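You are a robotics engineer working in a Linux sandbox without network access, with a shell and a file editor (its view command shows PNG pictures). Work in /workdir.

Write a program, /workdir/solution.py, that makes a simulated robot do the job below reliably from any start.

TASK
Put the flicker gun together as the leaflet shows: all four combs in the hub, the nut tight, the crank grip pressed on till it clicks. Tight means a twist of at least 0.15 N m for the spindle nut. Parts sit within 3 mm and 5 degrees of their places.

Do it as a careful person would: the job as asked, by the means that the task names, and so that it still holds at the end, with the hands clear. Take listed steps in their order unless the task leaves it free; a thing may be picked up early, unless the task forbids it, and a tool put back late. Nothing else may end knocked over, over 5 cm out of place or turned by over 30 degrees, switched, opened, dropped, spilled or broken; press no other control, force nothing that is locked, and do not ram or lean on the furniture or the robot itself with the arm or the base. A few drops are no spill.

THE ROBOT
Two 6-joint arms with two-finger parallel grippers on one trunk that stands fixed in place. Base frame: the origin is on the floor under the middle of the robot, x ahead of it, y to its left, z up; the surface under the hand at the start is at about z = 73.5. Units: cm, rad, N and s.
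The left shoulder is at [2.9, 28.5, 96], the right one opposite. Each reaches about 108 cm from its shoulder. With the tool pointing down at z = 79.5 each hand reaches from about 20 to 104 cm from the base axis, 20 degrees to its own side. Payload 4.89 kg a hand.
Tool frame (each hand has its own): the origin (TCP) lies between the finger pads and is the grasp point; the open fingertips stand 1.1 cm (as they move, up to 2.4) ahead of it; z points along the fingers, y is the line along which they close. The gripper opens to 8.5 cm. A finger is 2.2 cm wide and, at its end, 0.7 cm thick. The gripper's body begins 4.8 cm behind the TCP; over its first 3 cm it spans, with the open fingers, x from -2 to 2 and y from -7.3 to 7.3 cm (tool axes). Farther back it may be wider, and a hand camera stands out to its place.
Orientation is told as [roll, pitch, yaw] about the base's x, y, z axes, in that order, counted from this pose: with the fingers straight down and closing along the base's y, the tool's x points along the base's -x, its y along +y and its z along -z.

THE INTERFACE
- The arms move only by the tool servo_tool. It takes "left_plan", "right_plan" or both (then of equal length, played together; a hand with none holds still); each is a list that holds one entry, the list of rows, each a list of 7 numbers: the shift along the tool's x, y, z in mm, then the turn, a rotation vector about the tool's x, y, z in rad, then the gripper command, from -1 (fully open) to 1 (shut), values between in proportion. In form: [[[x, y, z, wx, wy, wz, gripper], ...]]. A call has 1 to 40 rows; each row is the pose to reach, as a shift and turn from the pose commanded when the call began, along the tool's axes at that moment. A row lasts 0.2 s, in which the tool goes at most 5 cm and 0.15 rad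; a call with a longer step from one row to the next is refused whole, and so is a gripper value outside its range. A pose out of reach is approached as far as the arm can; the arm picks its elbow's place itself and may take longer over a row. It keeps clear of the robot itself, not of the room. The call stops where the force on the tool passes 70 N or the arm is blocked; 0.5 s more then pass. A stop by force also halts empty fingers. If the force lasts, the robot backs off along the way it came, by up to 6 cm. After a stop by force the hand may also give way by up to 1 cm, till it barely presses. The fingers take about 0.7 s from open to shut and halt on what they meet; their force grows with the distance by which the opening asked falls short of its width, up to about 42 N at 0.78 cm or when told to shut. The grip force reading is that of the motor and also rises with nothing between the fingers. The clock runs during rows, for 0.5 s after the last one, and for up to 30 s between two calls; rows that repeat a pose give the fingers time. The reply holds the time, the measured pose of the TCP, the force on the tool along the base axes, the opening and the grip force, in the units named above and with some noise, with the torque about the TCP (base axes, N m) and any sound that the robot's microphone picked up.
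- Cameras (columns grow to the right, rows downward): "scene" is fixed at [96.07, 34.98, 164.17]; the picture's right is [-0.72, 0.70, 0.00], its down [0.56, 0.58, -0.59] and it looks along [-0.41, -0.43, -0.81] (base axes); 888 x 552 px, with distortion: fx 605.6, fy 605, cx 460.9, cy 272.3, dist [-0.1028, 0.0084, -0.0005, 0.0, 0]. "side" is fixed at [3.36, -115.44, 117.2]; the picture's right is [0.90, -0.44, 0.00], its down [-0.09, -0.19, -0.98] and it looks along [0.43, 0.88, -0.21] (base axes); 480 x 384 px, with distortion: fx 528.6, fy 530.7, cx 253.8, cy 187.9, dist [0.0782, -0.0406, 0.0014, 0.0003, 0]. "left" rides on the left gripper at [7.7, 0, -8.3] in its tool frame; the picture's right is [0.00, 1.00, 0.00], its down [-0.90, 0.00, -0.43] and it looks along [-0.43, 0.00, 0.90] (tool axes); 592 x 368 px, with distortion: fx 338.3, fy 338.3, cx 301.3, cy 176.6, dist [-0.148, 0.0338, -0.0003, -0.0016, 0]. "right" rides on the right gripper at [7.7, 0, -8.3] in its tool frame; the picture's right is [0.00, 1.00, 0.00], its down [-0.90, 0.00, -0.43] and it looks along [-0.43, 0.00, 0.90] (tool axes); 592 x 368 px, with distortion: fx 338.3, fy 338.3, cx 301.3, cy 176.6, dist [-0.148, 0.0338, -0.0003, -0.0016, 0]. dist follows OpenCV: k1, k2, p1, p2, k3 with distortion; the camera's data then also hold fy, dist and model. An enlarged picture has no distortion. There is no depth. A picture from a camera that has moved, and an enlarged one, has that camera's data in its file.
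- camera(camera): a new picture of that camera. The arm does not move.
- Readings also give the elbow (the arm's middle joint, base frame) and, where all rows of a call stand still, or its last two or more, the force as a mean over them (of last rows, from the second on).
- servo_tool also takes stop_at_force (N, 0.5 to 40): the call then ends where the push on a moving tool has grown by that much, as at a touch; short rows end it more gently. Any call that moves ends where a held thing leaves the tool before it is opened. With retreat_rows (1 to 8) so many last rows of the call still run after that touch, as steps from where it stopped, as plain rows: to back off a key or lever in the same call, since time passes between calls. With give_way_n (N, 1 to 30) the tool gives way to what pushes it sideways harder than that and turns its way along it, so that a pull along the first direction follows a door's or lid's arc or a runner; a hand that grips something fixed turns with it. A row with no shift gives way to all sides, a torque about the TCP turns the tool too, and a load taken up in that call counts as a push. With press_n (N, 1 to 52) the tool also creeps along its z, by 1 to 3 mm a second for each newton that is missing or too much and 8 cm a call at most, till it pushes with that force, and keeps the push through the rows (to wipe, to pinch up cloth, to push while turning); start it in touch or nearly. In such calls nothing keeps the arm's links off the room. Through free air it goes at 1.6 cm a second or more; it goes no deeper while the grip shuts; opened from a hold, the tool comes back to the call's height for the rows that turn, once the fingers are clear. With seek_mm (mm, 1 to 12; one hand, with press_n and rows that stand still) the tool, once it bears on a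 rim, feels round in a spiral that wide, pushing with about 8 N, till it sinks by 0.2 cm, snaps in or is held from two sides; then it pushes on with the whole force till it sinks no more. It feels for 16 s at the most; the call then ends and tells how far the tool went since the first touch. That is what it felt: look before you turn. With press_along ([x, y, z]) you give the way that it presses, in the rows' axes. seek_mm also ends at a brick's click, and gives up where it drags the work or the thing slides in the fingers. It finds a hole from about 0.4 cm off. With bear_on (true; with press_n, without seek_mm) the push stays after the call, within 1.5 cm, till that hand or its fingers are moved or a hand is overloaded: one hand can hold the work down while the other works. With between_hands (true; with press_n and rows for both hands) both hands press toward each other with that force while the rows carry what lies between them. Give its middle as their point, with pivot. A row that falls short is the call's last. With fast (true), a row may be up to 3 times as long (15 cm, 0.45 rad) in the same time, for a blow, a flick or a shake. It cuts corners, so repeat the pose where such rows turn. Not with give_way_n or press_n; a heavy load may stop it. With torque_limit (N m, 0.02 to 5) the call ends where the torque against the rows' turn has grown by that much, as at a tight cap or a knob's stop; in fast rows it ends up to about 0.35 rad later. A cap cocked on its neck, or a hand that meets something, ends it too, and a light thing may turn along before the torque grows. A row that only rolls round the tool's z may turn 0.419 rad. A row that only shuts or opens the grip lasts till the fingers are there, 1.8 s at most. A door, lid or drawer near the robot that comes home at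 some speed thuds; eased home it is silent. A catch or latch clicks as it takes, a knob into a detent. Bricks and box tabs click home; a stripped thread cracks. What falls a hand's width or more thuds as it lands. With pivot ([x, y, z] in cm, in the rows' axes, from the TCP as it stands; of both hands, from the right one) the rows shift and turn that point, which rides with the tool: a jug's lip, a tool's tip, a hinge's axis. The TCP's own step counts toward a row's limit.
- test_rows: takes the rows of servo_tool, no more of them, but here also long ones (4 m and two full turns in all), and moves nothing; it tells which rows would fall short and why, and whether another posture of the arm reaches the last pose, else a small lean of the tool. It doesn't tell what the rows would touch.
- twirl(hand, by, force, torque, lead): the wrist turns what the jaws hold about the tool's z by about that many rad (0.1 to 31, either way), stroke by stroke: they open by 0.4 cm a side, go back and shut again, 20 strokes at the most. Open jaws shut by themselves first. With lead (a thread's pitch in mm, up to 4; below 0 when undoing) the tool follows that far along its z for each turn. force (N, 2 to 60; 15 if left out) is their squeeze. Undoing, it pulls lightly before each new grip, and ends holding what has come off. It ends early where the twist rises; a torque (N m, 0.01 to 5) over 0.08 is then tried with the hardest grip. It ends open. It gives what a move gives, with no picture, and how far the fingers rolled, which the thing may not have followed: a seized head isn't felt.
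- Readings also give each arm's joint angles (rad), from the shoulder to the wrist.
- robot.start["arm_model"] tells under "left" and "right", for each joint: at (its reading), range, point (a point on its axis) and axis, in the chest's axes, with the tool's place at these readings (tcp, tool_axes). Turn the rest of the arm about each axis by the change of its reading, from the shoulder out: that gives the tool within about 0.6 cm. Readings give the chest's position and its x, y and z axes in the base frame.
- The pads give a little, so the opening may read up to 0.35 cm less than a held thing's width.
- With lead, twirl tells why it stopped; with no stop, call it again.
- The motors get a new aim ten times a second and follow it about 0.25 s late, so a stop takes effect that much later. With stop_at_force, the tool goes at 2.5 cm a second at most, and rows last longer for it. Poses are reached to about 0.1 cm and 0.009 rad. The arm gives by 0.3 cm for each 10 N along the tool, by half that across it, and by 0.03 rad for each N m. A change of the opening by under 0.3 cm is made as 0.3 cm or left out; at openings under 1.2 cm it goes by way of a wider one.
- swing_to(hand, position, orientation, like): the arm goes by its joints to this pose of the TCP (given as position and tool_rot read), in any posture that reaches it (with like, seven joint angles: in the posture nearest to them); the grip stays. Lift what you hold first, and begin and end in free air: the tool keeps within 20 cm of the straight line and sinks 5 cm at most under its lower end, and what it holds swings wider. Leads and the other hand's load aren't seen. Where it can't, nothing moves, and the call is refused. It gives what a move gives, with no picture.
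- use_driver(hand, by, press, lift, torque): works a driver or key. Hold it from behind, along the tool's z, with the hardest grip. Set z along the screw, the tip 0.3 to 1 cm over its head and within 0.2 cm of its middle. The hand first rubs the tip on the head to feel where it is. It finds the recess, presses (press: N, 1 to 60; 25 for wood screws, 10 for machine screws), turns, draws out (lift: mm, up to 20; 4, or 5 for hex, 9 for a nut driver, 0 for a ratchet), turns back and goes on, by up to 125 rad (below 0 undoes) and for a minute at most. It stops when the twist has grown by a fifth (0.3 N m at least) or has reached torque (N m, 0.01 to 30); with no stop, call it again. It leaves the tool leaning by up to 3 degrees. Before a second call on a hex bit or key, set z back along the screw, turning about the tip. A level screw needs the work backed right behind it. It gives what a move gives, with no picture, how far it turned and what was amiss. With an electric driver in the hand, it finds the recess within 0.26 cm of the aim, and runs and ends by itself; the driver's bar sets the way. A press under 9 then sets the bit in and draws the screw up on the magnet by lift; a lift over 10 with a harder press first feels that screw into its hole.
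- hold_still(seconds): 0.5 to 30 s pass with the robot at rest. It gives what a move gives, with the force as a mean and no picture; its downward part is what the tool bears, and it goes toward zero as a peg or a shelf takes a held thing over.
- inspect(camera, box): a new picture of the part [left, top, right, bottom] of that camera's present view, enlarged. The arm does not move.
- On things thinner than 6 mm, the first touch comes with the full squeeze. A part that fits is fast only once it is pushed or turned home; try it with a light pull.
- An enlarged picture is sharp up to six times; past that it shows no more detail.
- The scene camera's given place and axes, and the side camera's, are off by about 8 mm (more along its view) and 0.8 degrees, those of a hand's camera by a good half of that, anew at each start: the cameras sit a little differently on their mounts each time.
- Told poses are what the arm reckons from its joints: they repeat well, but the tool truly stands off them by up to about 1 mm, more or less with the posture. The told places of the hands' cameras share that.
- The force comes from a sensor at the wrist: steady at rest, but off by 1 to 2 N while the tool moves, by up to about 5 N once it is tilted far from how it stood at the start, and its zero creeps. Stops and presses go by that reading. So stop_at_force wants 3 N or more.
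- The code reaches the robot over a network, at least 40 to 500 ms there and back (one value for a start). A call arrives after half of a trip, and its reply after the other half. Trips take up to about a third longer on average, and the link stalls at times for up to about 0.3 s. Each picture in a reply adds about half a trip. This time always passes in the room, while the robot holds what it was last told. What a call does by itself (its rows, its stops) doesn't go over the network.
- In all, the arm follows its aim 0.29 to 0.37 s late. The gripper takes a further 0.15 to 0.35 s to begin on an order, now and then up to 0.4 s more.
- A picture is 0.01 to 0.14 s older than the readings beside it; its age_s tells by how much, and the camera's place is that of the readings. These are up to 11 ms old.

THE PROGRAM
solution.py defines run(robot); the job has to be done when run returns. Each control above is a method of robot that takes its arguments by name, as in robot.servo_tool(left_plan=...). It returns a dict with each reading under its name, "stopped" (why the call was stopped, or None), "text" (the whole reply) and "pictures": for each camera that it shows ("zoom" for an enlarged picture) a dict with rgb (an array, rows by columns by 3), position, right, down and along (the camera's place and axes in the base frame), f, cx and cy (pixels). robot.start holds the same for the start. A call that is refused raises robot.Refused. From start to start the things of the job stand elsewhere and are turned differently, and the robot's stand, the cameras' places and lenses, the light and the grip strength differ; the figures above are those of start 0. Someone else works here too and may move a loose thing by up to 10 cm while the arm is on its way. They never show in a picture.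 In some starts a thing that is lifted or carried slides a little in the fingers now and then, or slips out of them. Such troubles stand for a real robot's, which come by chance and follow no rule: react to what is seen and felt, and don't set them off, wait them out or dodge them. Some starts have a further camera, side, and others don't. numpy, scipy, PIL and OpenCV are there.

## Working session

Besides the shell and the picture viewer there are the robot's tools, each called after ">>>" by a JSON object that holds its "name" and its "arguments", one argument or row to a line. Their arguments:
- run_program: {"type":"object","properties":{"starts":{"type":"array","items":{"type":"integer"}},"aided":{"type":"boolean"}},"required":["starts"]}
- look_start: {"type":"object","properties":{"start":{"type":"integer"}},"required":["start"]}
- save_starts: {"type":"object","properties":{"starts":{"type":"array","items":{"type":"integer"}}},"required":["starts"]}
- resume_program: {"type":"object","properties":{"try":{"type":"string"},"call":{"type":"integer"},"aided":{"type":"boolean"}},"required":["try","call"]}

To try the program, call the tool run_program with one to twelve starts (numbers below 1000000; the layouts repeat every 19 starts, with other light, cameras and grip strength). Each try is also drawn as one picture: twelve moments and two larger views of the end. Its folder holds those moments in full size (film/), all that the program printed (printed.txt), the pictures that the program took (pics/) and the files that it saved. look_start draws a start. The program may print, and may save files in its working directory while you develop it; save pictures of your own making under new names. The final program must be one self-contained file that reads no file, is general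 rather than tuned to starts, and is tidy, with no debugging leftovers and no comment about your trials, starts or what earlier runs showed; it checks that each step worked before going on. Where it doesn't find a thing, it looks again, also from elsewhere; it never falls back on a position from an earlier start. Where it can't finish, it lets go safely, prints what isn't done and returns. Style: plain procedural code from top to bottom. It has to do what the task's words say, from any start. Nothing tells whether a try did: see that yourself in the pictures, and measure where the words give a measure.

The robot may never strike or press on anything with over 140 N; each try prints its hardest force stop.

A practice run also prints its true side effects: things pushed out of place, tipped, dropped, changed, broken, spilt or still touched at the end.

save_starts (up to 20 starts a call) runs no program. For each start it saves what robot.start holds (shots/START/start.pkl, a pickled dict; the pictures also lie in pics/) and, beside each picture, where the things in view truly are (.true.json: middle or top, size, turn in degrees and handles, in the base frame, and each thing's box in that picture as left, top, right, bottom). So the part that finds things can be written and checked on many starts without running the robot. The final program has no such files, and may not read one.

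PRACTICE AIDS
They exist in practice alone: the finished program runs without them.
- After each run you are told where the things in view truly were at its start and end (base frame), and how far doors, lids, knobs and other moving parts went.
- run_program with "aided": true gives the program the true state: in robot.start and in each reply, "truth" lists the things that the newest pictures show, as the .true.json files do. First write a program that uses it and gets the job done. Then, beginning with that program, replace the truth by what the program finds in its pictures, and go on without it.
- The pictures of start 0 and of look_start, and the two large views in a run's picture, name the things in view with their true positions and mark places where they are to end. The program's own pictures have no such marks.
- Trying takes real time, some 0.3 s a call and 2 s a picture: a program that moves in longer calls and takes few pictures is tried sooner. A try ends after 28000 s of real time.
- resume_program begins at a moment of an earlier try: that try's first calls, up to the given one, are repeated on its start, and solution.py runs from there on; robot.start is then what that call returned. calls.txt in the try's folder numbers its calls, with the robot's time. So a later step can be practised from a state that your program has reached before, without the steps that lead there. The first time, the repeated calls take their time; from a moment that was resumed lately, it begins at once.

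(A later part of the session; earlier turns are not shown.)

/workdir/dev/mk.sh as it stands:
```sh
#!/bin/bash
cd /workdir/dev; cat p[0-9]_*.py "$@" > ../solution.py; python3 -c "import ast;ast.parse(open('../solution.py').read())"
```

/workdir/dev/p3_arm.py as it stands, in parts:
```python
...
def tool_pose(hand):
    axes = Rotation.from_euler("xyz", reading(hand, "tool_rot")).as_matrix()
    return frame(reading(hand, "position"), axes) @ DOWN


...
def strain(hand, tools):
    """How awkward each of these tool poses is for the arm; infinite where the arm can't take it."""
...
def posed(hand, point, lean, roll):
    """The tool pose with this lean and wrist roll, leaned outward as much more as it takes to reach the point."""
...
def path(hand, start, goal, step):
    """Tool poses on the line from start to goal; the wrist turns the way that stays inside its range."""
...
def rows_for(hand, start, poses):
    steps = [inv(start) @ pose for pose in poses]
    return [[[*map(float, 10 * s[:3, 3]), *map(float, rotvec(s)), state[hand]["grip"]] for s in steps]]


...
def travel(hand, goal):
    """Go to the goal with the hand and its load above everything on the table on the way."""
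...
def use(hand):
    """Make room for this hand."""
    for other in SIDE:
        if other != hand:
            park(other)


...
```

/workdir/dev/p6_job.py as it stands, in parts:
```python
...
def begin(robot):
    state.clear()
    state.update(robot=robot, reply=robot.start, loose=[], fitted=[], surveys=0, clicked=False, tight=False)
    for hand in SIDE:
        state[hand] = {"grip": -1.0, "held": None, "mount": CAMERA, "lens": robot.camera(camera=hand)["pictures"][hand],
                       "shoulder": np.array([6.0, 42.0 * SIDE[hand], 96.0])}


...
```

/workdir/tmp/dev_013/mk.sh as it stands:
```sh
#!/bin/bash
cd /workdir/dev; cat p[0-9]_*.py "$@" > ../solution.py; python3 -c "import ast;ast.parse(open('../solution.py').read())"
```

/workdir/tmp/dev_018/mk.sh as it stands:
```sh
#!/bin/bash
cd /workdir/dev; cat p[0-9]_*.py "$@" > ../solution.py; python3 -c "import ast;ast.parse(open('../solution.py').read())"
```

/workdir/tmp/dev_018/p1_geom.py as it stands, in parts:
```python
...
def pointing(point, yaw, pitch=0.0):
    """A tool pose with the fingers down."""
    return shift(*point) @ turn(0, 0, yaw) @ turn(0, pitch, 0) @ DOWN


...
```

```bash
cd /workdir; ls runs | tail -20; ls runs/019_start73 | grep -v '^v[0-9]' | head -40; grep -n "== nut" runs/019_start73/log.txt; sed -n '/== nut/,$p' runs/019_start73/log.txt | cut -c1-230 | head -70
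```

```text
018_start57
018_start58
018_start59
018_start60
018_start61
019_start62
019_start63
019_start64
019_start65
019_start66
019_start67
019_start68
019_start69
019_start70
019_start71
019_start72
019_start73
021_start12
021_start72
021_start73
calls.txt
film
film.png
log.txt
pics
printed.txt
solution.py
state_c1011.pkl
state_c1050.pkl
state_c124.pkl
state_c154.pkl
state_c187.pkl
state_c2.pkl
state_c220.pkl
state_c249.pkl
state_c277.pkl
state_c312.pkl
state_c351.pkl
state_c482.pkl
state_c784.pkl
state_c834.pkl
state_c881.pkl
state_c923.pkl
state_c968.pkl
156:[1028|1103|c482] == nut
[1028|1103|c482] == nut
[1028|1104|c482]    plan direct left nut cost 0.2 grasp [-0.00 0.00 2.87] lean -0.0 -0.0 head -20.1 | pick tilt 1 str 21.4 roll 0.08 | put tilt 0 str 66.5 roll 0.13 cpu 0.6
[1043|1115|c488]    take nut q 0.87 change [0.00 -0.00 0.02] lean -0.4 0.7 head -0.0 v121
[1053|1121|c492]    take nut q 0.77 change [-0.02 -0.02 0.01] lean 0.0 -0.2 head 0.0 v122
[1059|1124|c494]    lower False [32.67 20.84 76.38] F [-0.5  0.3  0.4] w 4.21
[1070|1140|c500]    hold q 0.60 [-0.15 0.06 0.42] lean -0.1 -0.3 head -0.0 w 2.47 believed [65.42 -4.31 90.29] [([65.4, -4.3, 90.3], -57.0, 0)] v124 cpu 1
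[1070|1142|c501]    check_seat gun q 0.67 change [-0.02 0.04 -0.00] lean -0.0 0.0 head 0.0 v125
[1081|1155|c508]    lower True [0.05 0.02 1.45] lean 0.1 0.2 head -0.2 F [-0.1  0.2  0.4] w 2.47
[1083|1160|c509]    lower True [0.05 0.01 1.45] lean 0.1 0.2 head -0.2 F [-0.2  0.4  1. ] w 2.47
[1088|1168|c512]    lower True [0.03 0.01 1.46] lean 0.1 0.1 head 1.8 F [-0.5  0.5  0.7] w 2.47
[1090|1172|c513]    lower True [0.03 0.00 1.46] lean 0.1 0.1 head 1.8 F [-0.3  0.6  0.7] w 2.47
[1101|1188|c520]    lower True [-0.00 0.12 1.46] lean 0.1 0.1 head -1.7 F [-0.3  0.2  0.8] w 2.47
[1103|1194|c521]    lower True [-0.00 0.11 1.46] lean 0.1 0.1 head -1.7 F [-0.2 -0.1  0.8] w 2.47
[1112|1206|c528]    lower True [-0.06 0.11 1.45] lean -0.2 -0.3 head -0.1 F [-0.3  0.5  1. ] w 2.47
[1114|1212|c529]    lower True [-0.06 0.11 1.45] lean -0.2 -0.3 head -0.1 F [0.1 0.7 0.8] w 2.47
[1123|1223|c536]    lower True [-0.15 -0.05 1.48] lean 0.2 0.2 head 2.0 F [-0.1  0.2  0.7] w 2.47
[1125|1228|c537]    lower True [-0.15 -0.05 1.48] lean 0.2 0.2 head 2.0 F [-0.1  0.2  0.6] w 2.47
[1130|1236|c540]    lower True [-0.04 -0.10 1.46] lean -0.1 -0.2 head -1.7 F [0.4 0.3 0.9] w 2.47
[1132|1241|c541]    lower True [-0.04 -0.10 1.46] lean -0.1 -0.2 head -1.7 F [0.  0.5 1.3] w 2.47
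[1141|1254|c548]    lower True [0.07 -0.19 1.45] lean 0.2 0.2 head -0.2 F [0.2 0.3 0.5] w 2.47
[1143|1259|c549]    lower True [0.07 -0.19 1.45] lean 0.2 0.2 head -0.2 F [0.4 0.1 0.8] w 2.47
[1149|1268|c555]    hold q 0.64 [-0.06 0.02 0.06] lean 0.2 0.5 head -0.0 w 2.47 believed [65.49 -4.32 89.91] [([65.5, -4.3, 89.9], -57.0, 1)] v127 cpu 1
[1149|1270|c556]    check_seat gun q 0.66 change [0.00 -0.02 -0.00] lean 0.0 0.0 head -0.0 v128
[1159|1281|c562]    lower True [-0.01 0.03 1.52] lean 0.0 0.0 head 0.3 F [-0.2 -0.3  1.1] w 2.47
[1161|1286|c563]    lower True [-0.01 0.03 1.52] lean 0.0 0.0 head 0.3 F [-0.2 -0.3  0.7] w 2.47
[1170|1298|c570]    lower True [0.05 -0.05 1.53] lean -0.2 -0.4 head 1.9 F [ 0.2 -0.3  0.7] w 2.47
[1172|1303|c571]    lower True [0.05 -0.05 1.53] lean -0.2 -0.4 head 1.9 F [0.1 0.  0.5] w 2.47
[1181|1316|c578]    lower True [0.01 0.10 1.52] lean -0.0 0.2 head -1.4 F [0.  0.1 0.7] w 2.47
[1183|1321|c579]    lower True [0.01 0.10 1.52] lean -0.0 0.2 head -1.4 F [0.3 0.  0.9] w 2.47
[1192|1332|c586]    lower True [-0.10 0.04 1.52] lean 0.1 0.1 head -0.4 F [0.3 0.  0.4] w 2.47
[1194|1337|c587]    lower True [-0.10 0.04 1.52] lean 0.1 0.1 head -0.4 F [0.3 0.5 0.8] w 2.47
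[1201|1347|c592]    lower True [-0.09 -0.01 1.52] lean -0.1 0.2 head 1.9 F [0.1 0.3 0.5] w 2.47
[1203|1352|c593]    lower True [-0.09 -0.01 1.52] lean -0.1 0.2 head 1.9 F [0.3 0.1 0.7] w 2.47
[1212|1362|c600]    lower True [-0.03 -0.01 1.52] lean 0.4 -0.0 head -1.8 F [-0.2  0.7  0.9] w 2.47
[1214|1367|c601]    lower True [-0.03 -0.01 1.52] lean 0.4 -0.0 head -1.8 F [-0.3  0.4  1.4] w 2.47
[1219|1374|c604]    lower True [0.06 -0.11 1.52] lean -0.2 -0.0 head 0.0 F [-0.8 -0.1  0.7] w 2.47
[1221|1378|c605]    lower True [0.06 -0.11 1.52] lean -0.2 -0.0 head 0.0 F [-0.3 -0.3  0.6] w 2.47
[1227|1386|c611]    hold q 0.67 [-0.00 0.00 -0.00] lean 0.0 0.2 head 0.0 w 2.47 believed [65.57 -4.36 89.98] [([65.5, -4.3, 89.9], -57.0, 1)] v130 cpu 1
[1227|1388|c612]    check_seat gun q 0.67 change [0.03 -0.01 -0.00] lean -0.0 0.0 head -0.0 v131
[1238|1398|c619]    lower True [-0.03 -0.01 1.53] lean 0.3 -0.3 head 0.0 F [ 0.6 -0.4  0.8] w 2.47
[1242|1405|c622]    lower True [0.08 -0.02 1.53] lean -0.2 0.0 head 1.5 F [-0.4  0.2  1.1] w 2.47
[1244|1409|c623]    lower True [0.08 -0.02 1.53] lean -0.2 0.0 head 1.5 F [0.  0.3 1. ] w 2.47
[1249|1417|c626]    lower True [-0.01 0.07 1.52] lean -0.2 0.0 head -1.6 F [ 0.4 -0.1  0.8] w 2.47
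[1251|1422|c627]    lower True [-0.01 0.06 1.52] lean -0.2 0.0 head -1.6 F [0.6 0.3 1. ] w 2.47
[1260|1432|c634]    lower True [-0.06 0.09 1.52] lean 0.3 -0.2 head -0.1 F [0.  0.5 0.5] w 2.47
[1262|1437|c635]    lower True [-0.06 0.09 1.52] lean 0.3 -0.2 head -0.1 F [0.1 0.7 0.8] w 2.47
[1271|1447|c642]    lower True [-0.07 -0.09 1.52] lean -0.0 0.0 head 1.6 F [-0.3  0.9  0.8] w 2.47
[1273|1451|c643]    lower True [-0.07 -0.09 1.52] lean -0.0 0.0 head 1.6 F [0.  0.6 0.8] w 2.47
[1278|1458|c646]    lower True [-0.07 -0.08 1.50] lean -0.0 0.0 head -1.5 F [-0.2  0.2  0.6] w 2.47
[1280|1462|c647]    lower True [-0.07 -0.08 1.50] lean -0.0 0.0 head -1.5 F [0.1 0.2 0.6] w 2.47
[1289|1473|c654]    lower True [0.07 -0.14 1.53] lean 0.0 0.1 head 0.0 F [-0.5  0.2  0.7] w 2.47
[1291|1478|c655]    lower True [0.07 -0.14 1.53] lean 0.0 0.1 head 0.0 F [-0.3  0.1  0.5] w 2.47
[1300|1487|c662]    lower True [0.14 -0.06 1.52] lean 0.0 0.1 head 1.6 F [-1.1 -0.3  1.2] w 2.47
[1302|1491|c663]    lower True [0.14 -0.06 1.52] lean 0.0 0.1 head 1.6 F [-0.7 -0.3  1.2] w 2.47
[1311|1501|c670]    lower True [0.13 0.07 1.55] lean 0.0 0.1 head -1.5 F [0.1 0.2 0.1] w 2.47
[1313|1505|c671]    lower True [0.13 0.07 1.55] lean 0.0 0.1 head -1.5 F [0.3 0.1 0.2] w 2.47
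[1322|1516|c678]    lower True [0.06 0.18 1.52] lean -0.1 0.0 head 0.0 F [-0.4  0.   0.4] w 2.47
[1324|1520|c679]    lower True [0.06 0.18 1.52] lean -0.1 0.0 head 0.0 F [-0.4 -0.2  0.8] w 2.47
[1333|1531|c686]    lower True [-0.00 0.10 1.52] lean 0.0 0.1 head 1.5 F [-0.5 -0.5  0.4] w 2.47
[1335|1536|c687]    lower True [-0.01 0.10 1.52] lean 0.0 0.1 head 1.5 F [-0.6 -0.4  0.1] w 2.47
[1340|1542|c690]    lower True [-0.06 0.12 1.55] lean -0.0 0.0 head -1.4 F [-0.8  0.2  0.7] w 2.47
[1342|1546|c691]    lower True [-0.06 0.11 1.55] lean -0.0 0.0 head -1.4 F [-0.4 -0.1  0.8] w 2.47
[1351|1557|c698]    lower True [-0.21 0.08 1.52] lean 0.0 0.1 head 0.1 F [-0.6  0.3  0.4] w 2.47
[1353|1562|c699]    lower True [-0.20 0.08 1.52] lean 0.0 0.1 head 0.1 F [-0.6  0.1  0.4] w 2.47
[1362|1573|c706]    lower True [-0.25 -0.02 1.51] lean -0.0 0.0 head 1.7 F [-0.8 -0.3  1. ] w 2.47
[1364|1578|c707]    lower True [-0.25 -0.02 1.51] lean -0.0 0.0 head 1.7 F [-0.5  0.   0.5] w 2.47
[1369|1586|c710]    lower True [-0.16 -0.07 1.53] lean -0.0 0.0 head -1.4 F [-0.6 -0.3  1.1] w 2.47
[1371|1590|c711]    lower True [-0.16 -0.07 1.53] lean -0.0 0.0 head -1.4 F [-0.2 -0.8  1. ] w 2.47
[1376|1596|c714]    lower True [-0.08 -0.14 1.50] lean -0.1 0.0 head 0.0 F [-0.6  0.   0.9] w 2.47
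[1378|1601|c715]    lower True [-0.08 -0.14 1.50] lean -0.1 0.0 head 0.0 F [-0.4 -0.1  1.2] w 2.47
```

```bash
cd /workdir; cat dev/p2_fit.py; cat dev/off.py; cat dev/t7.py
```

```text
# ---------------------------------------------------------------- fitting models to pictures
# A view is an undistorted picture with its camera's pose, its gradients, and the hulls that block it.
# A leeway is how freely a pose may turn about, and shift along, x, y and z.

CELL = 6
FREE = np.array([0.3, 0.3, 0.3, 1.0, 1.0, 1.0])
LEVEL = np.array([1e-5, 1e-5, 0.3, 1.0, 1.0, 1.0])
TIGHT = np.array([0.01, 0.01, 0.01, 0.05, 0.05, 0.05])


def project(view, points):
    local = apply(inv(view["camera"]), points)
    return local[..., :2] / np.maximum(local[..., 2:], 0.1) * view["f"] + view["centre"]


def point_at(view, pixel, z):
    """Where the ray through a pixel meets the height z."""
    eye = view["camera"][:3, 3]
    ray = view["camera"][:3, :3] @ np.append((np.asarray(pixel) - view["centre"]) / view["f"], 1)
    return eye + ray * (z - eye[2]) / ray[2]


def hidden(points, eye, hulls):
    covered = np.zeros(len(points), bool)
    for planes in hulls:
        here = points @ planes[:, :3].T + planes[:, 3] + 0.03
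        there = planes[:, :3] @ eye + planes[:, 3] + 0.03
        crossing = here / (here - there + 1e-12)
        enters = np.where(here > there, crossing, 0).max(1)
        leaves = np.where(here > there, 1, crossing).min(1)
        covered |= np.maximum(enters, 0) < np.minimum(leaves, 1)
    return covered


def visible_edges(model, pose, view):
    """The model's edge samples that show in the view: points, pixels, normals and lengths in pixels."""
    edges, eye = model["edges"], view["camera"][:3, 3]
    own_eye = apply(inv(pose), eye)
    sight = own_eye - edges[:, :3]
    first, second = (sight * edges[:, 6:9]).sum(1) > 0, (sight * edges[:, 9:12]).sum(1) > 0
    sharp = (edges[:, 6:9] * edges[:, 9:12]).sum(1) < 0.75
    edges = edges[(first ^ second) | (first & second & sharp)]
    pixels = project(view, apply(pose, edges[:, :3]))
    edges = edges[((pixels > 4) & (pixels < view["size"] - 5)).all(1)]
    edges = edges[~hidden(edges[:, :3], own_eye, model["hulls"])]
    edges = edges[~hidden(apply(pose, edges[:, :3]), eye, view["blockers"])]
    points = apply(pose, edges[:, :3])
    pixels = project(view, points)
    run = project(view, apply(pose, edges[:, :3] + 0.01 * edges[:, 3:6])) - pixels
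    return points, pixels, unit(run)[:, ::-1] * [1, -1], norm(run, axis=1) * 100 * edges[:, 12]


def shares(normals, lengths):
    """How much each edge sample counts in a match; edges that run in a rare direction count more."""
    spread = normals.T @ (normals * lengths[:, None]) / lengths.sum() + 0.1 * np.eye(2)
    weights = lengths * (normals @ inv(spread) * normals).sum(1)
    return weights / weights.sum()


def edge_maps(gx, gy, noise):
    """Edge strength in twelve directions, pooled over cells."""
    xx, xy, yy = ((a * b).sum(2) for a, b in ((gx, gx), (gx, gy), (gy, gy)))
    maps = []
    for a in np.arange(12) * PI / 12:
        across = xx * np.cos(a) ** 2 + xy * np.sin(2 * a) + yy * np.sin(a) ** 2
        aligned = np.maximum(across - 7 * (xx + yy - across), 0) / (xx + yy + (4 * noise) ** 2)
        pooled = cv2.dilate(cv2.blur(aligned.astype(np.float32), (3, 3)), np.ones((CELL + 1, CELL + 1)))
        maps.append(cv2.GaussianBlur(pooled[CELL // 2::CELL, CELL // 2::CELL], (0, 0), 0.6))
    return np.array(maps) - 0.6 * np.mean(maps, 0)


def gradients(rgb):
    smooth = cv2.GaussianBlur(np.sqrt(rgb.astype(np.float32) + 8), (0, 0), 1.0)
    gx, gy = cv2.Sobel(smooth, cv2.CV_32F, 1, 0, scale=1 / 8), cv2.Sobel(smooth, cv2.CV_32F, 0, 1, scale=1 / 8)
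    noise = max(float(np.percentile(norm(gx, axis=2), 40)), 0.01)
    return {"gx": gx, "gy": gy, "noise": noise, "maps": edge_maps(gx, gy, noise)}


def nearest_edges(view, pixels, normals, reach):
    """For each pixel the offset along its normal to a picture edge that runs its way, and how clear that is."""
    steps = np.arange(-reach - 1, reach + 2.0)
    probes = (pixels[:, None] + steps[:, None] * normals[:, None]).astype(np.float32)
    gx, gy = (cv2.remap(view[g], probes[..., 0], probes[..., 1], cv2.INTER_LINEAR) for g in ("gx", "gy"))
    nx, ny = normals[:, None, :1], normals[:, None, 1:]
    across, along = norm(gx * nx + gy * ny, axis=2), norm(gx * ny - gy * nx, axis=2)
    before, peak, after = across[:, :-2], across[:, 1:-1], across[:, 2:]
    is_edge = (peak >= before) & (peak > after) & (along[:, 1:-1] < 0.45 * peak)
    clear = is_edge * peak ** 2 / (peak ** 2 + (3 * view["noise"]) ** 2)
    best = np.arange(len(pixels)), (clear * peak ** 0.25 * np.exp(-(steps[1:-1] / reach) ** 2)).argmax(1)
    fine = 0.5 * (before - after)[best] / np.minimum((before - 2 * peak + after)[best], -1e-9)
    return steps[1:-1][best[1]] + fine * is_edge[best], clear[best]


def edge_equations(model, pose, view, reach):
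    """Edge points, how their pixels move along the normals per cm, the offsets found, and weights."""
    points, pixels, normals, lengths = visible_edges(model, pose, view)
    if not len(points):
        return points, points, lengths, lengths
    offsets, clear = nearest_edges(view, pixels, normals, reach)
    local = apply(inv(view["camera"]), points)
    slope = np.c_[normals, -(normals * local[:, :2]).sum(1) / local[:, 2]] * view["f"] / local[:, 2:]
    return points, slope @ view["camera"][:3, :3].T, offsets, clear * np.minimum(lengths / 5, 1)


def robust_solution(rows, offsets, weights, reach, stiffness, pull):
    step = np.zeros(rows.shape[1])
    for scale in np.geomspace(reach, max(0.7, reach / 5), 6):
        w = weights / (1 + ((rows @ step - offsets) / scale) ** 2) ** 2
        step = np.linalg.solve(rows.T @ (rows * w[:, None]) + np.diag(stiffness),
                               rows.T @ (w * offsets) + stiffness * pull)
    return step


def middle(model):
    return (model["edges"][:, :3].min(0) + model["edges"][:, :3].max(0)) / 2


def refine(model, pose, views, leeway=FREE, reaches=(10, 6, 4, 3), pivot=None):
    """Move the model onto the edges in the views, looking for them so many pixels away in turn."""
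    gone = np.zeros(6)
    for reach in reaches:
        centre = apply(pose, middle(model)) if pivot is None else pivot
        found = [edge_equations(model, pose, view, reach) for view in views]
        points, slopes, offsets, weights = (np.concatenate(column) for column in zip(*found))
        rows = np.c_[np.cross(points - centre, slopes), slopes]
        if "round" in model:
            rows[:, :3] -= np.outer(rows[:, :3] @ pose[:3, 2], pose[:3, 2])
        step = robust_solution(rows, offsets, weights, reach, 4 / leeway ** 2, -gone)
        gone += step
        pose = nudged(pose, step, centre)
    return pose


def support(model, pose, view):
    """The share of the model's visible edges that the picture bears out."""
    _, pixels, normals, lengths = visible_edges(model, pose, view)
    if lengths.sum() < 60:
        return 0.0
    offsets, clear = nearest_edges(view, pixels, normals, 3)
    return float((shares(normals, lengths) * clear * np.exp(-(offsets / 2) ** 2)).sum())


def slide_scores(model, pose, view, cells):
    """How well the model's edges match for each shift in the picture of up to so many cells."""
    _, pixels, normals, lengths = visible_edges(model, pose, view)
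    if lengths.sum() < 40:
        return np.zeros((2 * cells + 1,) * 2)
    chosen = np.searchsorted(np.cumsum(shares(normals, lengths)), (np.arange(120) + 0.5) / 120)
    direction = np.round(np.arctan2(normals[chosen, 1], normals[chosen, 0]) * 12 / PI).astype(int) % 12
    column, row = (pixels[chosen] // CELL).astype(int).T
    padded = np.pad(view["maps"], [(0, 0), (cells, cells + 1), (cells, cells + 1)])
    windows = np.lib.stride_tricks.sliding_window_view(padded, (2 * cells + 1,) * 2, (1, 2))
    return windows[direction, row, column].mean(0)


def mean_support(model, pose, views):
    return np.mean([support(model, pose, view) for view in views])


def best_support(model, poses, views):
    supports = [mean_support(model, pose, views) for pose in poses]
    return poses[int(np.argmax(supports))], max(supports)


def match(model, guesses, views, span, leeway=FREE, keep=6):
    """The best pose near any of the guesses, and its support; span is how far to search in x, y and z."""
    if not views:
        return guesses[0], 0.0
    centre, ranked = np.mean([apply(guess, middle(model)) for guess in guesses], 0), []
    step = max(min(CELL * norm(centre - view["camera"][:3, 3]) / view["f"] for view in views), max(span) / 25)
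    grid = np.stack(np.meshgrid(*[np.arange(-(s // step), s // step + 1) * step for s in span]), -1).reshape(-1, 3)
    slides = [np.clip(np.round((project(view, centre + grid) - project(view, centre)) / CELL), -50, 50).astype(int)
              for view in views]
    for guess in guesses:
        scores = -0.02 * (grid ** 2).sum(1) / (max(span) + step) ** 2
        for view, slide in zip(views, slides):
            cells = np.abs(slide).max()
            scores += slide_scores(model, guess, view, cells)[slide[:, 1] + cells, slide[:, 0] + cells]
        ranked.append((scores.max(), shift(*grid[scores.argmax()]) @ guess))
    ranked.sort(key=lambda entry: -entry[0])
    poses = [refine(model, pose, views, leeway, (16, 10, 6, 4, 3)) for _, pose in ranked[:keep]]
    return best_support(model, poses, views)


import pickle, glob, json, sys, os, time
for _f in sorted(glob.glob('/workdir/dev/p[0-9]_*.py')): exec(open(_f).read())
NAMES = {'slotted hub':'hub','spring comb':'comb','flick roller':'roller','side cover':'cover','crank':'crank','spindle nut':'nut','crank grip':'grip','gun drum':'drum','flicker gun work board':'board'}
def loadv(f):
    v = pickle.load(open(f,'rb')); v.update(gradients(v['rgb'])); v['file']=f; return v
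def drawn(view, *items, s=1):
    im = cv2.resize(np.ascontiguousarray(view['rgb'][:, :, ::-1]), None, fx=s, fy=s, interpolation=cv2.INTER_CUBIC)
    for model, pose in items:
        for u, v in (visible_edges(MODELS[model] if isinstance(model, str) else model, pose, view)[1]+0.5)*s-0.5:
            cv2.circle(im, (int(u*16), int(v*16)), 12, (0, 255, 0), -1, cv2.LINE_AA, 4)
    return im
def label(im, text):
    cv2.putText(im, text, (4,16), 0, 0.55, (0,255,255), 1); return im
def fmt(T): return '[%.2f %.2f %.2f] lean %.1f %.1f head %.1f' % (*T[:3, 3], *np.degrees(lean_of(T[:3, 2]))[:2], np.degrees(heading(T)))
def mosaic(ims, cols, out='/workdir/tmp/m.png', s=1):
    H=max(i.shape[0] for i in ims); W=max(i.shape[1] for i in ims)
    ims=[cv2.copyMakeBorder(i,0,H-i.shape[0],0,W-i.shape[1],0) for i in ims]
    while len(ims)%cols: ims.append(ims[0]*0)
    m=np.vstack([np.hstack(ims[i:i+cols]) for i in range(0,len(ims),cols)])
    cv2.imwrite(out,cv2.resize(m,None,fx=s,fy=s,interpolation=cv2.INTER_AREA) if s!=1 else m)
def shapefit(make, p, groups, reaches=(10,8,6,4,3,3), prior=0.3, posestiff=1.0):
    "groups: list of [pose, views]"
    from scipy.spatial import cKDTree
    p=np.array(p,float); p0=p.copy()
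    for reach in reaches:
        m=make(p); R=[];O=[];W=[]; n=len(p)+6*len(groups); ds=[]
        for k in range(len(p)):
            q=p.copy(); q[k]+=1e-6; e=make(q)['edges']
            if len(e)!=len(m['edges']): q[k]-=2e-6; e=2*m['edges']-make(q)['edges']
            ds.append((e[:,:3]-m['edges'][:,:3])/1e-6)
        for gi,(pose,views) in enumerate(groups):
            for v in views:
                pts,sl,off,w=edge_equations(m,pose,v,reach)
                idx=cKDTree(apply(pose,m['edges'][:,:3])).query(pts)[1]
                rows=np.zeros((len(pts),n)); rows[:,len(p)+6*gi:len(p)+6*gi+6]=np.c_[np.cross(pts-pose[:3,3],sl),sl]
                for k in range(len(p)): rows[:,k]=((ds[k][idx]@pose[:3,:3].T)*sl).sum(1)
                R.append(rows);O.append(off);W.append(w)
        st=np.r_[1/np.broadcast_to(prior,p.shape)**2, posestiff*np.ones(6*len(groups))]
        step=robust_solution(np.vstack(R),np.concatenate(O),np.concatenate(W),reach,st,np.r_[p0-p,np.zeros(6*len(groups))])
        p+=step[:len(p)]
        for gi,g in enumerate(groups): g[0]=nudged(g[0],step[len(p)+6*gi:len(p)+6*gi+6],g[0][:3,3])
    return p


def run(robot):
    begin(robot)
    def rel(hand, p):
        c = frame(p['position'], Rotation.from_matrix(np.array([p['right'], p['down'], p['along']]).T).as_matrix())
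        m = inv(tool_pose(hand)) @ c
        return (m[:3, 3] - CAMERA[:3, 3]).round(2), (tool_pose(hand)[:3, :3] @ (m[:3, 3] - CAMERA[:3, 3])).round(2)
    for hand in SIDE:
        print(hand, 'start', *rel(hand, robot.start['pictures'][hand]))
    for hand in SIDE:
        use(hand)
        for k, (x, y, yaw, pitch) in enumerate([(50, 30, 0, 0), (65, 5, 0, 0), (65, 5, 1.5, 0), (65, 5, -1.5, 0.3), (78, 0, 2.6, 0), (40, 20, 0, -0.3)]):
            travel(hand, pointing([x, y * SIDE[hand], 97], yaw * SIDE[hand], pitch))
            before = tool_pose(hand)
            r = robot.inspect(camera=hand, box=[100, 60, 400, 250])
            if k == 0: print(sorted(r), sorted(r['pictures']['zoom']))
            a = rel(hand, r['pictures']['zoom'])
            if 'left_position' in r: state['reply'] = r
            b = rel(hand, r['pictures']['zoom'])
            r = call('camera', camera=hand)
            print(hand, k, 'vs servo reply', *a, '| own reply', *b, '| camera', rel(hand, r['pictures'][hand])[0], 'moved', (tool_pose(hand) - before)[:3, 3].round(2))
```

```bash
cd /workdir; for s in 12 72 73; do cat runs/021_start$s/printed.txt | cut -c1-200; done; sed -n '/== nut/,$p' runs/019_start73/log.txt | grep -v "lower True" | cut -c1-220 | sed -n 12,60p
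```

```text
left start [ 0.03 -0.08  0.02] [-0.03 -0.08 -0.02]
right start [-0.57  0.01  1.21] [ 0.56  0.01 -1.22]
['1.84 times; it has an f, cx and cy of its own', 'pictures', 'stopped', 'text', 'truth'] ['age_s', 'along', 'cx', 'cy', 'down', 'f', 'position', 'rgb', 'right']
left 0 vs servo reply [ 0.06 -0.11  0.05] [-0.06 -0.11 -0.05] | own reply [ 0.06 -0.11  0.05] [-0.06 -0.11 -0.05] | camera [ 0.05 -0.11  0.05] moved [0. 0. 0.]
left 1 vs servo reply [ 0.04 -0.05 -0.  ] [-0.04 -0.05  0.  ] | own reply [ 0.04 -0.05 -0.  ] [-0.04 -0.05  0.  ] | camera [ 0.04 -0.04 -0.  ] moved [0. 0. 0.]
left 2 vs servo reply [0.12 0.   0.03] [-0.01 -0.12 -0.03] | own reply [0.12 0.   0.03] [-0.01 -0.12 -0.03] | camera [0.12 0.01 0.03] moved [0. 0. 0.]
left 3 vs servo reply [-0.04 -0.04  0.01] [-0.04 -0.04 -0.02] | own reply [-0.04 -0.04  0.01] [-0.04 -0.04 -0.02] | camera [-0.04 -0.04  0.01] moved [0. 0. 0.]
left 4 vs servo reply [0.1  0.09 0.04] [ 0.04 -0.13 -0.04] | own reply [0.1  0.09 0.04] [ 0.04 -0.13 -0.04] | camera [0.1  0.1  0.03] moved [0. 0. 0.]
left 5 vs servo reply [ 0.04 -0.11  0.06] [-0.02 -0.11 -0.07] | own reply [ 0.04 -0.11  0.06] [-0.02 -0.11 -0.07] | camera [ 0.04 -0.11  0.06] moved [0. 0. 0.]
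['1.84 times; it has an f, cx and cy of its own', 'pictures', 'stopped', 'text', 'truth'] ['age_s', 'along', 'cx', 'cy', 'down', 'f', 'position', 'rgb', 'right']
right 0 vs servo reply [-0.55 -0.01  1.25] [ 0.54 -0.02 -1.26] | own reply [-0.55 -0.01  1.25] [ 0.54 -0.02 -1.26] | camera [-0.55 -0.01  1.25] moved [0. 0. 0.]
right 1 vs servo reply [-0.57  0.01  1.22] [ 0.57  0.02 -1.22] | own reply [-0.57  0.01  1.22] [ 0.57  0.02 -1.22] | camera [-0.57  0.01  1.21] moved [0. 0. 0.]
right 2 vs servo reply [-0.59  0.02  1.18] [ 0.06 -0.59 -1.17] | own reply [-0.59  0.02  1.18] [ 0.06 -0.59 -1.17] | camera [-0.59  0.02  1.18] moved [0. 0. 0.]
right 3 vs servo reply [-0.53 -0.02  1.21] [ 0.04  0.14 -1.31] | own reply [-0.53 -0.02  1.21] [ 0.04  0.14 -1.31] | camera [-0.52 -0.02  1.21] moved [0. 0. 0.]
right 4 vs servo reply [-0.55  0.01  1.18] [-0.46 -0.28 -1.18] | own reply [-0.55  0.01  1.18] [-0.46 -0.28 -1.18] | camera [-0.55  0.01  1.17] moved [0. 0. 0.]
right 5 vs servo reply [-0.57  0.04  1.25] [ 0.91  0.05 -1.02] | own reply [-0.57  0.04  1.25] [ 0.91  0.05 -1.02] | camera [-0.56  0.04  1.24] moved [0. 0. 0.]
left start [-0.11  0.    0.  ] [ 0.11  0.   -0.  ]
right start [-0.02  0.02 -0.01] [0.02 0.02 0.01]
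['1.84 times; it has an f, cx and cy of its own', 'pictures', 'stopped', 'text', 'truth'] ['age_s', 'along', 'cx', 'cy', 'down', 'f', 'position', 'rgb', 'right']
left 0 vs servo reply [-0.07  0.02 -0.01] [0.07 0.02 0.01] | own reply [-0.07  0.02 -0.01] [0.07 0.02 0.01] | camera [-0.07  0.02 -0.01] moved [0. 0. 0.]
left 1 vs servo reply [-0.12  0.02  0.01] [ 0.12  0.02 -0.01] | own reply [-0.12  0.02  0.01] [ 0.12  0.02 -0.01] | camera [-0.11  0.05  0.02] moved [0. 0. 0.]
left 2 vs servo reply [-0.05 -0.08 -0.02] [0.09 0.04 0.02] | own reply [-0.05 -0.08 -0.02] [0.09 0.04 0.02] | camera [-0.05 -0.07 -0.03] moved [0. 0. 0.]
left 3 vs servo reply [ 0.04  0.07 -0.01] [0.07 0.04 0.02] | own reply [ 0.04  0.07 -0.01] [0.07 0.04 0.02] | camera [ 0.03  0.07 -0.  ] moved [0. 0. 0.]
left 4 vs servo reply [ 0.04 -0.04 -0.02] [0.06 0.01 0.02] | own reply [ 0.04 -0.04 -0.02] [0.06 0.01 0.02] | camera [ 0.04 -0.04 -0.02] moved [0. 0. 0.]
left 5 vs servo reply [-0.09 -0.    0.01] [ 0.09 -0.    0.02] | own reply [-0.09 -0.    0.01] [ 0.09 -0.    0.02] | camera [-0.1  0.   0. ] moved [0. 0. 0.]
['1.84 times; it has an f, cx and cy of its own', 'pictures', 'stopped', 'text', 'truth'] ['age_s', 'along', 'cx', 'cy', 'down', 'f', 'position', 'rgb', 'right']
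right 0 vs servo reply [-0.05 -0.01  0.02] [ 0.05 -0.01 -0.02] | own reply [-0.05 -0.01  0.02] [ 0.05 -0.01 -0.02] | camera [-0.04 -0.02  0.02] moved [0. 0. 0.]
right 1 vs servo reply [-0.02  0.04  0.03] [ 0.02  0.04 -0.03] | own reply [-0.02  0.04  0.03] [ 0.02  0.04 -0.03] | camera [-0.02  0.02  0.02] moved [0. 0. 0.]
right 2 vs servo reply [-0.02  0.02  0.02] [ 0.02 -0.01 -0.02] | own reply [-0.02  0.02  0.02] [ 0.02 -0.01 -0.02] | camera [-0.02  0.02  0.02] moved [0. 0. 0.]
right 3 vs servo reply [-0.05  0.03 -0.  ] [-0.02  0.05 -0.01] | own reply [-0.05  0.03 -0.  ] [-0.02  0.05 -0.01] | camera [-0.05  0.03 -0.  ] moved [0. 0. 0.]
right 4 vs servo reply [ 0.01 -0.02 -0.01] [-0.    0.02  0.01] | own reply [ 0.01 -0.02 -0.01] [-0.    0.02  0.01] | camera [ 0.01 -0.02 -0.01] moved [0. 0. 0.]
right 5 vs servo reply [-0.03  0.03  0.01] [ 0.03  0.03 -0.  ] | own reply [-0.03  0.03  0.01] [ 0.03  0.03 -0.  ] | camera [-0.04  0.04  0.02] moved [0. 0. 0.]
left start [-0.23 -0.05  0.41] [ 0.23 -0.05 -0.41]
right start [-0.02 -0.01  0.03] [ 0.02 -0.01 -0.03]
['1.84 times; it has an f, cx and cy of its own', 'pictures', 'stopped', 'text', 'truth'] ['age_s', 'along', 'cx', 'cy', 'down', 'f', 'position', 'rgb', 'right']
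left 0 vs servo reply [-0.23 -0.04  0.42] [ 0.23 -0.04 -0.41] | own reply [-0.23 -0.04  0.42] [ 0.23 -0.04 -0.41] | camera [-0.23 -0.04  0.41] moved [0. 0. 0.]
left 1 vs servo reply [-0.22 -0.05  0.43] [ 0.22 -0.05 -0.43] | own reply [-0.22 -0.05  0.43] [ 0.22 -0.05 -0.43] | camera [-0.23 -0.05  0.43] moved [0. 0. 0.]
left 2 vs servo reply [-0.14  0.01  0.42] [-0.    0.14 -0.42] | own reply [-0.14  0.01  0.42] [-0.    0.14 -0.42] | camera [-0.14  0.01  0.43] moved [0. 0. 0.]
left 3 vs servo reply [-0.3  -0.04  0.39] [-0.02 -0.17 -0.46] | own reply [-0.3  -0.04  0.39] [-0.02 -0.17 -0.46] | camera [-0.3  -0.04  0.39] moved [0. 0. 0.]
left 4 vs servo reply [-0.17  0.07  0.47] [-0.18  0.03 -0.47] | own reply [-0.17  0.07  0.47] [-0.18  0.03 -0.47] | camera [-0.18  0.07  0.49] moved [0. 0. 0.]
left 5 vs servo reply [-0.2  -0.05  0.39] [ 0.31 -0.04 -0.31] | own reply [-0.2  -0.05  0.39] [ 0.31 -0.04 -0.31] | camera [-0.21 -0.06  0.41] moved [0. 0. 0.]
['1.84 times; it has an f, cx and cy of its own', 'pictures', 'stopped', 'text', 'truth'] ['age_s', 'along', 'cx', 'cy', 'down', 'f', 'position', 'rgb', 'right']
right 0 vs servo reply [-0.05 -0.03  0.  ] [ 0.05 -0.03 -0.  ] | own reply [-0.05 -0.03  0.  ] [ 0.05 -0.03 -0.  ] | camera [-0.04 -0.04 -0.01] moved [0. 0. 0.]
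right 1 vs servo reply [-0.03  0.02  0.01] [ 0.03  0.02 -0.01] | own reply [-0.03  0.02  0.01] [ 0.03  0.02 -0.01] | camera [-0.03 -0.    0.01] moved [0. 0. 0.]
right 2 vs servo reply [-0.03 -0.03  0.02] [-0.02 -0.03 -0.02] | own reply [-0.03 -0.03  0.02] [-0.02 -0.03 -0.02] | camera [-0.03 -0.04  0.01] moved [0. 0. 0.]
right 3 vs servo reply [-0.02 -0.03  0.  ] [ 0.03  0.01 -0.01] | own reply [-0.02 -0.03  0.  ] [ 0.03  0.01 -0.01] | camera [-0.02 -0.03  0.  ] moved [0. 0. 0.]
right 4 vs servo reply [ 0.02  0.05 -0.01] [ 0.05 -0.03  0.01] | own reply [ 0.02  0.05 -0.01] [ 0.05 -0.03  0.01] | camera [ 0.03  0.04 -0.01] moved [0. 0. 0.]
right 5 vs servo reply [-0.05 -0.02 -0.  ] [ 0.05 -0.02  0.02] | own reply [-0.05 -0.02 -0.  ] [ 0.05 -0.02  0.02] | camera [-0.06 -0.01  0.  ] moved [0. 0. 0.]
[1405|1641|c733] TROUBLE the nut catches on its way to its seat < put_on<place_part<install<assemble<run
[1412|1650|c738]    hold q 0.69 [-0.00 -0.00 0.00] lean -0.0 0.0 head -0.0 w 2.47 believed [32.82 20.76 89.98] [([32.8, 20.8, 89.9], -42.0, 0)] v133 cpu 1
[1468|1689|c768]    find_gun gun q 0.65 change [-0.08 0.13 -0.06] lean 0.0 -0.0 head -0.7 v138
[1468|1691|c768]    find_gun gun q 0.64 change [-0.09 0.13 -0.06] lean 0.0 -0.0 head -0.6 v138
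[1484|1701|c772]    inspect_gun gun q 0.77 change [0.05 -0.14 0.08] lean -0.0 0.0 head 0.6 v144
[1484|1702|c772]    inspect_gun gun q 0.71 change [0.05 -0.14 0.08] lean -0.0 0.0 head 0.6 v144
[1484|1702|c772]      again hub q 0.00 [-0.00 0.00 0.00] lean -0.0 0.0 head 0.0 
[1484|1703|c772]    measured nut q 0.10 [0.00 0.00 -0.00] lean -0.0 0.0 head 0.0 [([32.8, 20.7, 74.3], -42.0, 0)]
[1484|1704|c772]    survey board q 0.59 change [-0.02 0.04 -0.00] lean -0.0 0.0 head 0.0 v142
[1500|1713|c777]    search grip q 0.85 at [ 50.5 -41.1  77. ] centre [ 50.48 -41.07  75.74] tilt 82 true [([50.5, -41.1, 75.8], -47.0, 82)] v146
[1518|1722|c784]    search nut q 0.90 at [32.9 20.7 74.4] centre [32.85 20.67 74.36] tilt 0 true [([32.8, 20.7, 74.3], -42.0, 0)] v148
[1518|1722|c784] surveyed board [64.99 -4.03 74.51] lean 0.0 0.0 head -0.0 missing []
[1518|1723|c784]    plan direct left nut cost 0.2 grasp [-0.00 0.00 2.87] lean -0.0 -0.0 head -22.6 | pick tilt 0 str 21.9 roll 0.13 | put tilt 0 str 66.5 roll -0.09 cpu 0.6
[1531|1729|c790]    take nut q 0.63 change [0.04 -0.00 -0.01] lean 0.9 -2.4 head -0.0 v150
[1544|1736|c794]    take nut q 0.13 change [-0.00 -0.03 0.00] lean 0.0 -0.0 head -0.0 v151
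[1544|1736|c794] TROUBLE the nut is no longer where it was seen < take<place_part<install<assemble<run
[1580|1758|c815]    find_gun gun q 0.71 change [-0.07 0.08 -0.11] lean 0.0 -0.0 head -0.4 v159
[1580|1761|c815]    find_gun gun q 0.71 change [-0.07 0.08 -0.11] lean 0.0 -0.0 head -0.4 v159
[1600|1773|c820]    inspect_gun gun q 0.78 change [0.06 -0.10 0.09] lean -0.0 0.0 head 0.4 v162
[1600|1774|c820]    inspect_gun gun q 0.73 change [0.06 -0.10 0.09] lean -0.0 0.0 head 0.4 v162
[1600|1775|c820]      again hub q 0.00 [0.00 0.00 -0.00] lean 0.0 0.0 head 0.0 
[1600|1776|c820]    measured nut q 0.17 [-0.00 0.00 0.00] lean 0.0 0.0 head -0.0 [([24.3, 25.1, 74.3], -54.0, 0)]
[1600|1776|c820]    survey board q 0.55 change [-0.09 -0.09 -0.00] lean -0.0 0.0 head -0.1 v160
[1624|1788|c826]    search grip q 0.87 at [ 50.5 -41.1  76.9] centre [ 50.44 -41.09  75.8 ] tilt 82 true [([50.5, -41.1, 75.8], -47.0, 82)] v164
[1645|1799|c834]    search nut q 0.85 at [24.3 25.1 74.4] centre [24.27 25.05 74.37] tilt 1 true [([24.3, 25.1, 74.3], -54.0, 0)] v166
[1645|1799|c834] surveyed board [64.91 -4.12 74.49] lean -0.0 0.0 head -0.1 missing []
[1645|1800|c834]    plan direct right nut cost 0.8 grasp [-0.00 -0.00 2.87] lean 0.0 -0.0 head 57.2 | pick tilt 1 str 58.3 roll 0.11 | put tilt 0 str 61.7 roll -0.10 cpu 0.6
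[1665|1810|c840]    inspect_gun gun q 0.75 change [-0.05 0.12 -0.18] lean -0.0 0.0 head -0.6 v168
[1665|1812|c840]    inspect_gun gun q 0.70 change [-0.05 0.12 -0.18] lean -0.0 0.0 head -0.6 v168
[1665|1812|c840]      again hub q 0.00 [-0.00 0.00 -0.00] lean 0.0 0.0 head 0.0 
[1679|1819|c845] TROUBLE the right arm stopped 3.4 cm short of its goal: None < travel<views_of<close_views<take<place_part<install<assemble<run
[1712|1840|c864]    find_gun gun q 0.75 change [0.01 0.00 0.02] lean -0.0 0.0 head 0.0 v174
[1712|1842|c864]    find_gun gun q 0.72 change [0.01 0.00 0.02] lean -0.0 0.0 head 0.0 v174
[1728|1852|c869]    inspect_gun gun q 0.68 change [0.01 0.02 -0.04] lean -0.0 0.0 head 0.1 v180
[1728|1854|c869]    inspect_gun gun q 0.62 change [0.00 0.02 -0.04] lean -0.0 0.0 head 0.1 v180
[1728|1854|c869]      again hub q 0.00 [-0.00 -0.00 0.00] lean -0.0 -0.0 head -0.0 
[1728|1855|c869]    measured nut q 0.12 [-0.00 -0.00 -0.00] lean 0.0 0.0 head -0.0 [([24.3, 25.1, 74.3], -54.0, 0)]
[1728|1855|c869]    survey board q 0.58 change [0.15 0.02 0.00] lean 0.0 0.0 head 0.1 v178
[1741|1862|c873]    search grip q 0.86 at [ 50.5 -41.   76.7] centre [ 50.5  -41.1   75.72] tilt 82 true [([50.5, -41.1, 75.8], -47.0, 82)] v182
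[1764|1874|c881]    search nut q 0.83 at [24.4 25.1 74.2] centre [24.29 25.07 74.34] tilt 2 true [([24.3, 25.1, 74.3], -54.0, 0)] v184
[1764|1874|c881] surveyed board [65.06 -4.10 74.29] lean 0.0 0.0 head 0.0 missing []
[1764|1875|c881]    plan direct right nut cost 0.8 grasp [-0.00 -0.00 2.87] lean 0.0 -0.0 head 66.4 | pick tilt 2 str 58.7 roll -0.06 | put tilt 0 str 61.7 roll 0.01 cpu 0.6
[1776|1880|c884] TROUBLE the right arm stopped 5.2 cm short of its goal: None < travel<views_of<close_views<take<place_part<install<assemble<run
[1809|1899|c903]    find_gun gun q 0.39 change [0.02 -0.04 0.03] lean 0.0 -0.0 head -0.1 v192
[1809|1901|c903]    find_gun gun q 0.37 change [0.02 -0.04 0.04] lean -0.0 0.0 head -0.1 v192
[1832|1914|c909]    inspect_gun gun q 0.76 change [-0.05 0.03 -0.01] lean 0.0 -0.0 head 0.1 v195
[1832|1915|c909]    inspect_gun gun q 0.69 change [-0.05 0.03 -0.01] lean -0.0 0.0 head 0.2 v195
[1832|1916|c909]      again hub q 0.00 [-0.00 0.00 -0.00] lean 0.0 -0.0 head -0.0 
[1832|1917|c909]    measured nut q 0.09 [0.00 -0.00 -0.00] lean 0.0 0.0 head -0.0 [([24.3, 25.1, 74.3], -54.0, 0)]
```

```bash
cd /workdir; sed -n '/c881\] surveyed/,$p' runs/019_start73/log.txt | grep -E "TROUBLE|   >|plan|end" | cut -c1-420 | head -40; tail -30 runs/019_start73/calls.txt | cut -c1-200
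```

```text
[1764|1875|c881]    plan direct right nut cost 0.8 grasp [-0.00 -0.00 2.87] lean 0.0 -0.0 head 66.4 | pick tilt 2 str 58.7 roll -0.06 | put tilt 0 str 61.7 roll 0.01 cpu 0.6
[1776|1880|c884] TROUBLE the right arm stopped 5.2 cm short of its goal: None < travel<views_of<close_views<take<place_part<install<assemble<run
[1875|1941|c923]    plan direct right nut cost 0.8 grasp [-0.00 -0.00 2.87] lean 0.0 -0.0 head 66.5 | pick tilt 4 str 58.2 roll -0.08 | put tilt 0 str 61.7 roll 0.01 cpu 0.6
[1899|1953|c932] TROUBLE the right arm stopped 5.1 cm short of its goal: None < travel<views_of<close_views<take<place_part<install<assemble<run
[1984|2007|c968]    plan direct right nut cost 0.8 grasp [-0.00 -0.00 2.87] lean 0.0 -0.0 head 61.3 | pick tilt 1 str 58.4 roll 0.03 | put tilt 0 str 61.7 roll 0.10 cpu 0.6
[2005|2017|c975] TROUBLE the right arm stopped 4.8 cm short of its goal: None < travel<views_of<close_views<take<place_part<install<assemble<run
[2094|2075|c1011]    plan direct right nut cost 0.8 grasp [-0.00 -0.00 2.87] lean 0.0 -0.0 head 69.6 | pick tilt 3 str 58.7 roll -0.12 | put tilt 0 str 61.7 roll -0.04 cpu 0.5
[2107|2080|c1014] TROUBLE the right arm stopped 16.1 cm short of its goal: None < travel<views_of<close_views<take<place_part<install<assemble<run
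[2195|2138|c1050]    plan direct right nut cost 0.8 grasp [-0.00 -0.00 2.87] lean 0.0 -0.0 head 64.6 | pick tilt 1 str 58.8 roll -0.02 | put tilt 0 str 61.7 roll 0.04 cpu 0.6
[2218|2148|c1058] TROUBLE the right arm stopped 3.4 cm short of its goal: None < travel<views_of<close_views<take<place_part<install<assemble<run
[2219|2149|c1059] TROUBLE the right arm stopped 75.2 cm short of its goal: None < travel<scan<survey<assemble<run
[2220|2149|c1060] TROUBLE the right arm stopped 80.0 cm short of its goal: None < travel<scan<survey<assemble<run
[2221|2150|c1061] TROUBLE the right arm stopped 77.9 cm short of its goal: None < travel<scan<survey<assemble<run
[2222|2150|c1062] TROUBLE the right arm stopped 72.5 cm short of its goal: None < travel<scan<survey<assemble<run
[2228|2153|c1063] end 8
1034 2149.0 s servo_tool
1035 2154.6 s servo_tool
1036 2154.8 s inspect
1037 2158.8 s servo_tool
1038 2159.0 s inspect
1039 2167.7 s servo_tool
1040 2167.9 s inspect
1041 2171.9 s servo_tool
1042 2172.1 s inspect
1043 2176.8 s servo_tool
1044 2181.2 s servo_tool
1045 2183.0 s servo_tool
1046 2183.2 s inspect
1047 2188.8 s servo_tool
1048 2192.8 s servo_tool
1049 2194.7 s servo_tool
1050 2194.9 s inspect
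1051 2202.5 s servo_tool
1052 2204.1 s servo_tool
1053 2210.4 s servo_tool
1054 2212.1 s servo_tool
1055 2213.9 s servo_tool
1056 2214.1 s inspect
1057 2216.8 s servo_tool
1058 2217.9 s servo_tool
1059 2218.9 s servo_tool
1060 2220.0 s servo_tool
1061 2221.0 s servo_tool
1062 2222.1 s servo_tool
1063 2227.9 s servo_tool
```

```bash
cd /workdir; cat > dev/t8.py <<'EOF'


import pickle
def run(robot):
    begin(robot)
    rng = np.random.default_rng(1)
    out = []
    for hand in ("right", "left"):
        use(hand)
        travel(hand, pointing([48, 0, 100], 0))
        for k in range(260):
            while True:
                p = np.array([rng.uniform(12, 40), rng.uniform(-55, 55), rng.uniform(77, 108)])
                lean = np.append(rng.normal(0, 0.35, 2), 0)
                goal = posed(hand, p, lean, rng.uniform(-2.9, 2.9))
                if np.isfinite(strain(hand, goal)): break
            poses = path(hand, tool_pose(hand), goal, 3.5)
            poses = poses[:-1][::2] + poses[-1:]
            try:
                r = robot.test_rows(**{hand + "_plan": rows_for(hand, tool_pose(hand), poses)})
                out.append((hand, goal, poses, r["text"]))
                if k < 4: print(sorted(r), r["text"][:500])
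            except robot.Refused as e:
                print('refused', e)
    pickle.dump(out, open('reach.pkl', 'wb'))
EOF
dev/mk.sh t8.py
```

```text
(no output)
```

>>> {"name": "run_program", "arguments": {
  "starts": [73],
  "aided": true
}}

```text
start 73: the program ran to its end; ended at 125 s after 526 calls; force stops 0; side effects: none; picture: runs/022_start73/film.png
truly, at the start (base frame, cm): slotted hub middle [50.1, -3.3, 78.6], turned 81.0 degrees; spring comb middle [67.0, -26.8, 78.5], turned -90.0 degrees; spring comb middle [67.0, -38.8, 78.5], turned -90.0 degrees; spring comb middle [74.5, -26.8, 78.5], turned -90.0 degrees; spring comb middle [74.5, -38.8, 78.5], turned -90.0 degrees; flick roller middle [56.0, -36.0, 78.6], turned -90.0 degrees; side cover middle [71.9, 29.7, 76.0], turned -51.0 degrees; crank middle [53.4, 34.3, 75.5], turned 171.0 degrees; spindle nut middle [32.6, 21.0, 74.3], turned -38.0 degrees; crank grip middle [50.5, -41.1, 75.8], turned -47.0 degrees; gun drum middle [63.9, -6.6, 81.1], turned -90.0 degrees; flicker gun work board middle [65.0, -4.0, 74.9], turned -90.0 degrees
truly, at the end (base frame, cm): slotted hub middle [50.1, -3.3, 78.6], turned 81.0 degrees; spring comb middle [67.0, -26.8, 78.5], turned -90.0 degrees; spring comb middle [67.0, -38.8, 78.5], turned -90.0 degrees; spring comb middle [74.5, -26.8, 78.5], turned -90.0 degrees; spring comb middle [74.5, -38.8, 78.5], turned -90.0 degrees; flick roller middle [56.0, -36.0, 78.6], turned -90.0 degrees; side cover middle [71.9, 29.7, 76.0], turned -51.0 degrees; crank middle [53.4, 34.3, 75.5], turned 171.0 degrees; spindle nut middle [32.6, 21.0, 74.3], turned -38.0 degrees; crank grip middle [50.5, -41.1, 75.8], turned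 -47.0 degrees; gun drum middle [63.9, -6.6, 81.1], turned -90.0 degrees; flicker gun work board middle [65.0, -4.0, 74.9], turned -90.0 degrees
['every row is in reach', 'pictures', 'stopped', 'text', 'truth'] every row is in reach
['pictures', 'right hand would fall short', 'stopped', 'text', 'truth'] right hand would fall short: row 6, 7, 8 (row 6: the arm would meet the other arm; short by 1.4 cm and 0.052 rad; no clear posture reaches the last pose from here)
['every row is in reach', 'pictures', 'stopped', 'text', 'truth'] every row is in reach
['every row is in reach', 'pictures', 'stopped', 'text', 'truth'] every row is in reach
refused the rows must be a list of 1 to 40 entries
refused the rows must be a list of 1 to 40 entries
['every row is in reach', 'pictures', 'stopped', 'text', 'truth'] every row is in reach
['every row is in reach', 'pictures', 'stopped', 'text', 'truth'] every row is in reach
['every row is in reach', 'pictures', 'stopped', 'text', 'truth'] every row is in reach
['every row is in reach', 'pictures', 'stopped', 'text', 'truth'] every row is in reach
refused the rows must be a list of 1 to 40 entries
refused the rows must be a list of 1 to 40 entries
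```

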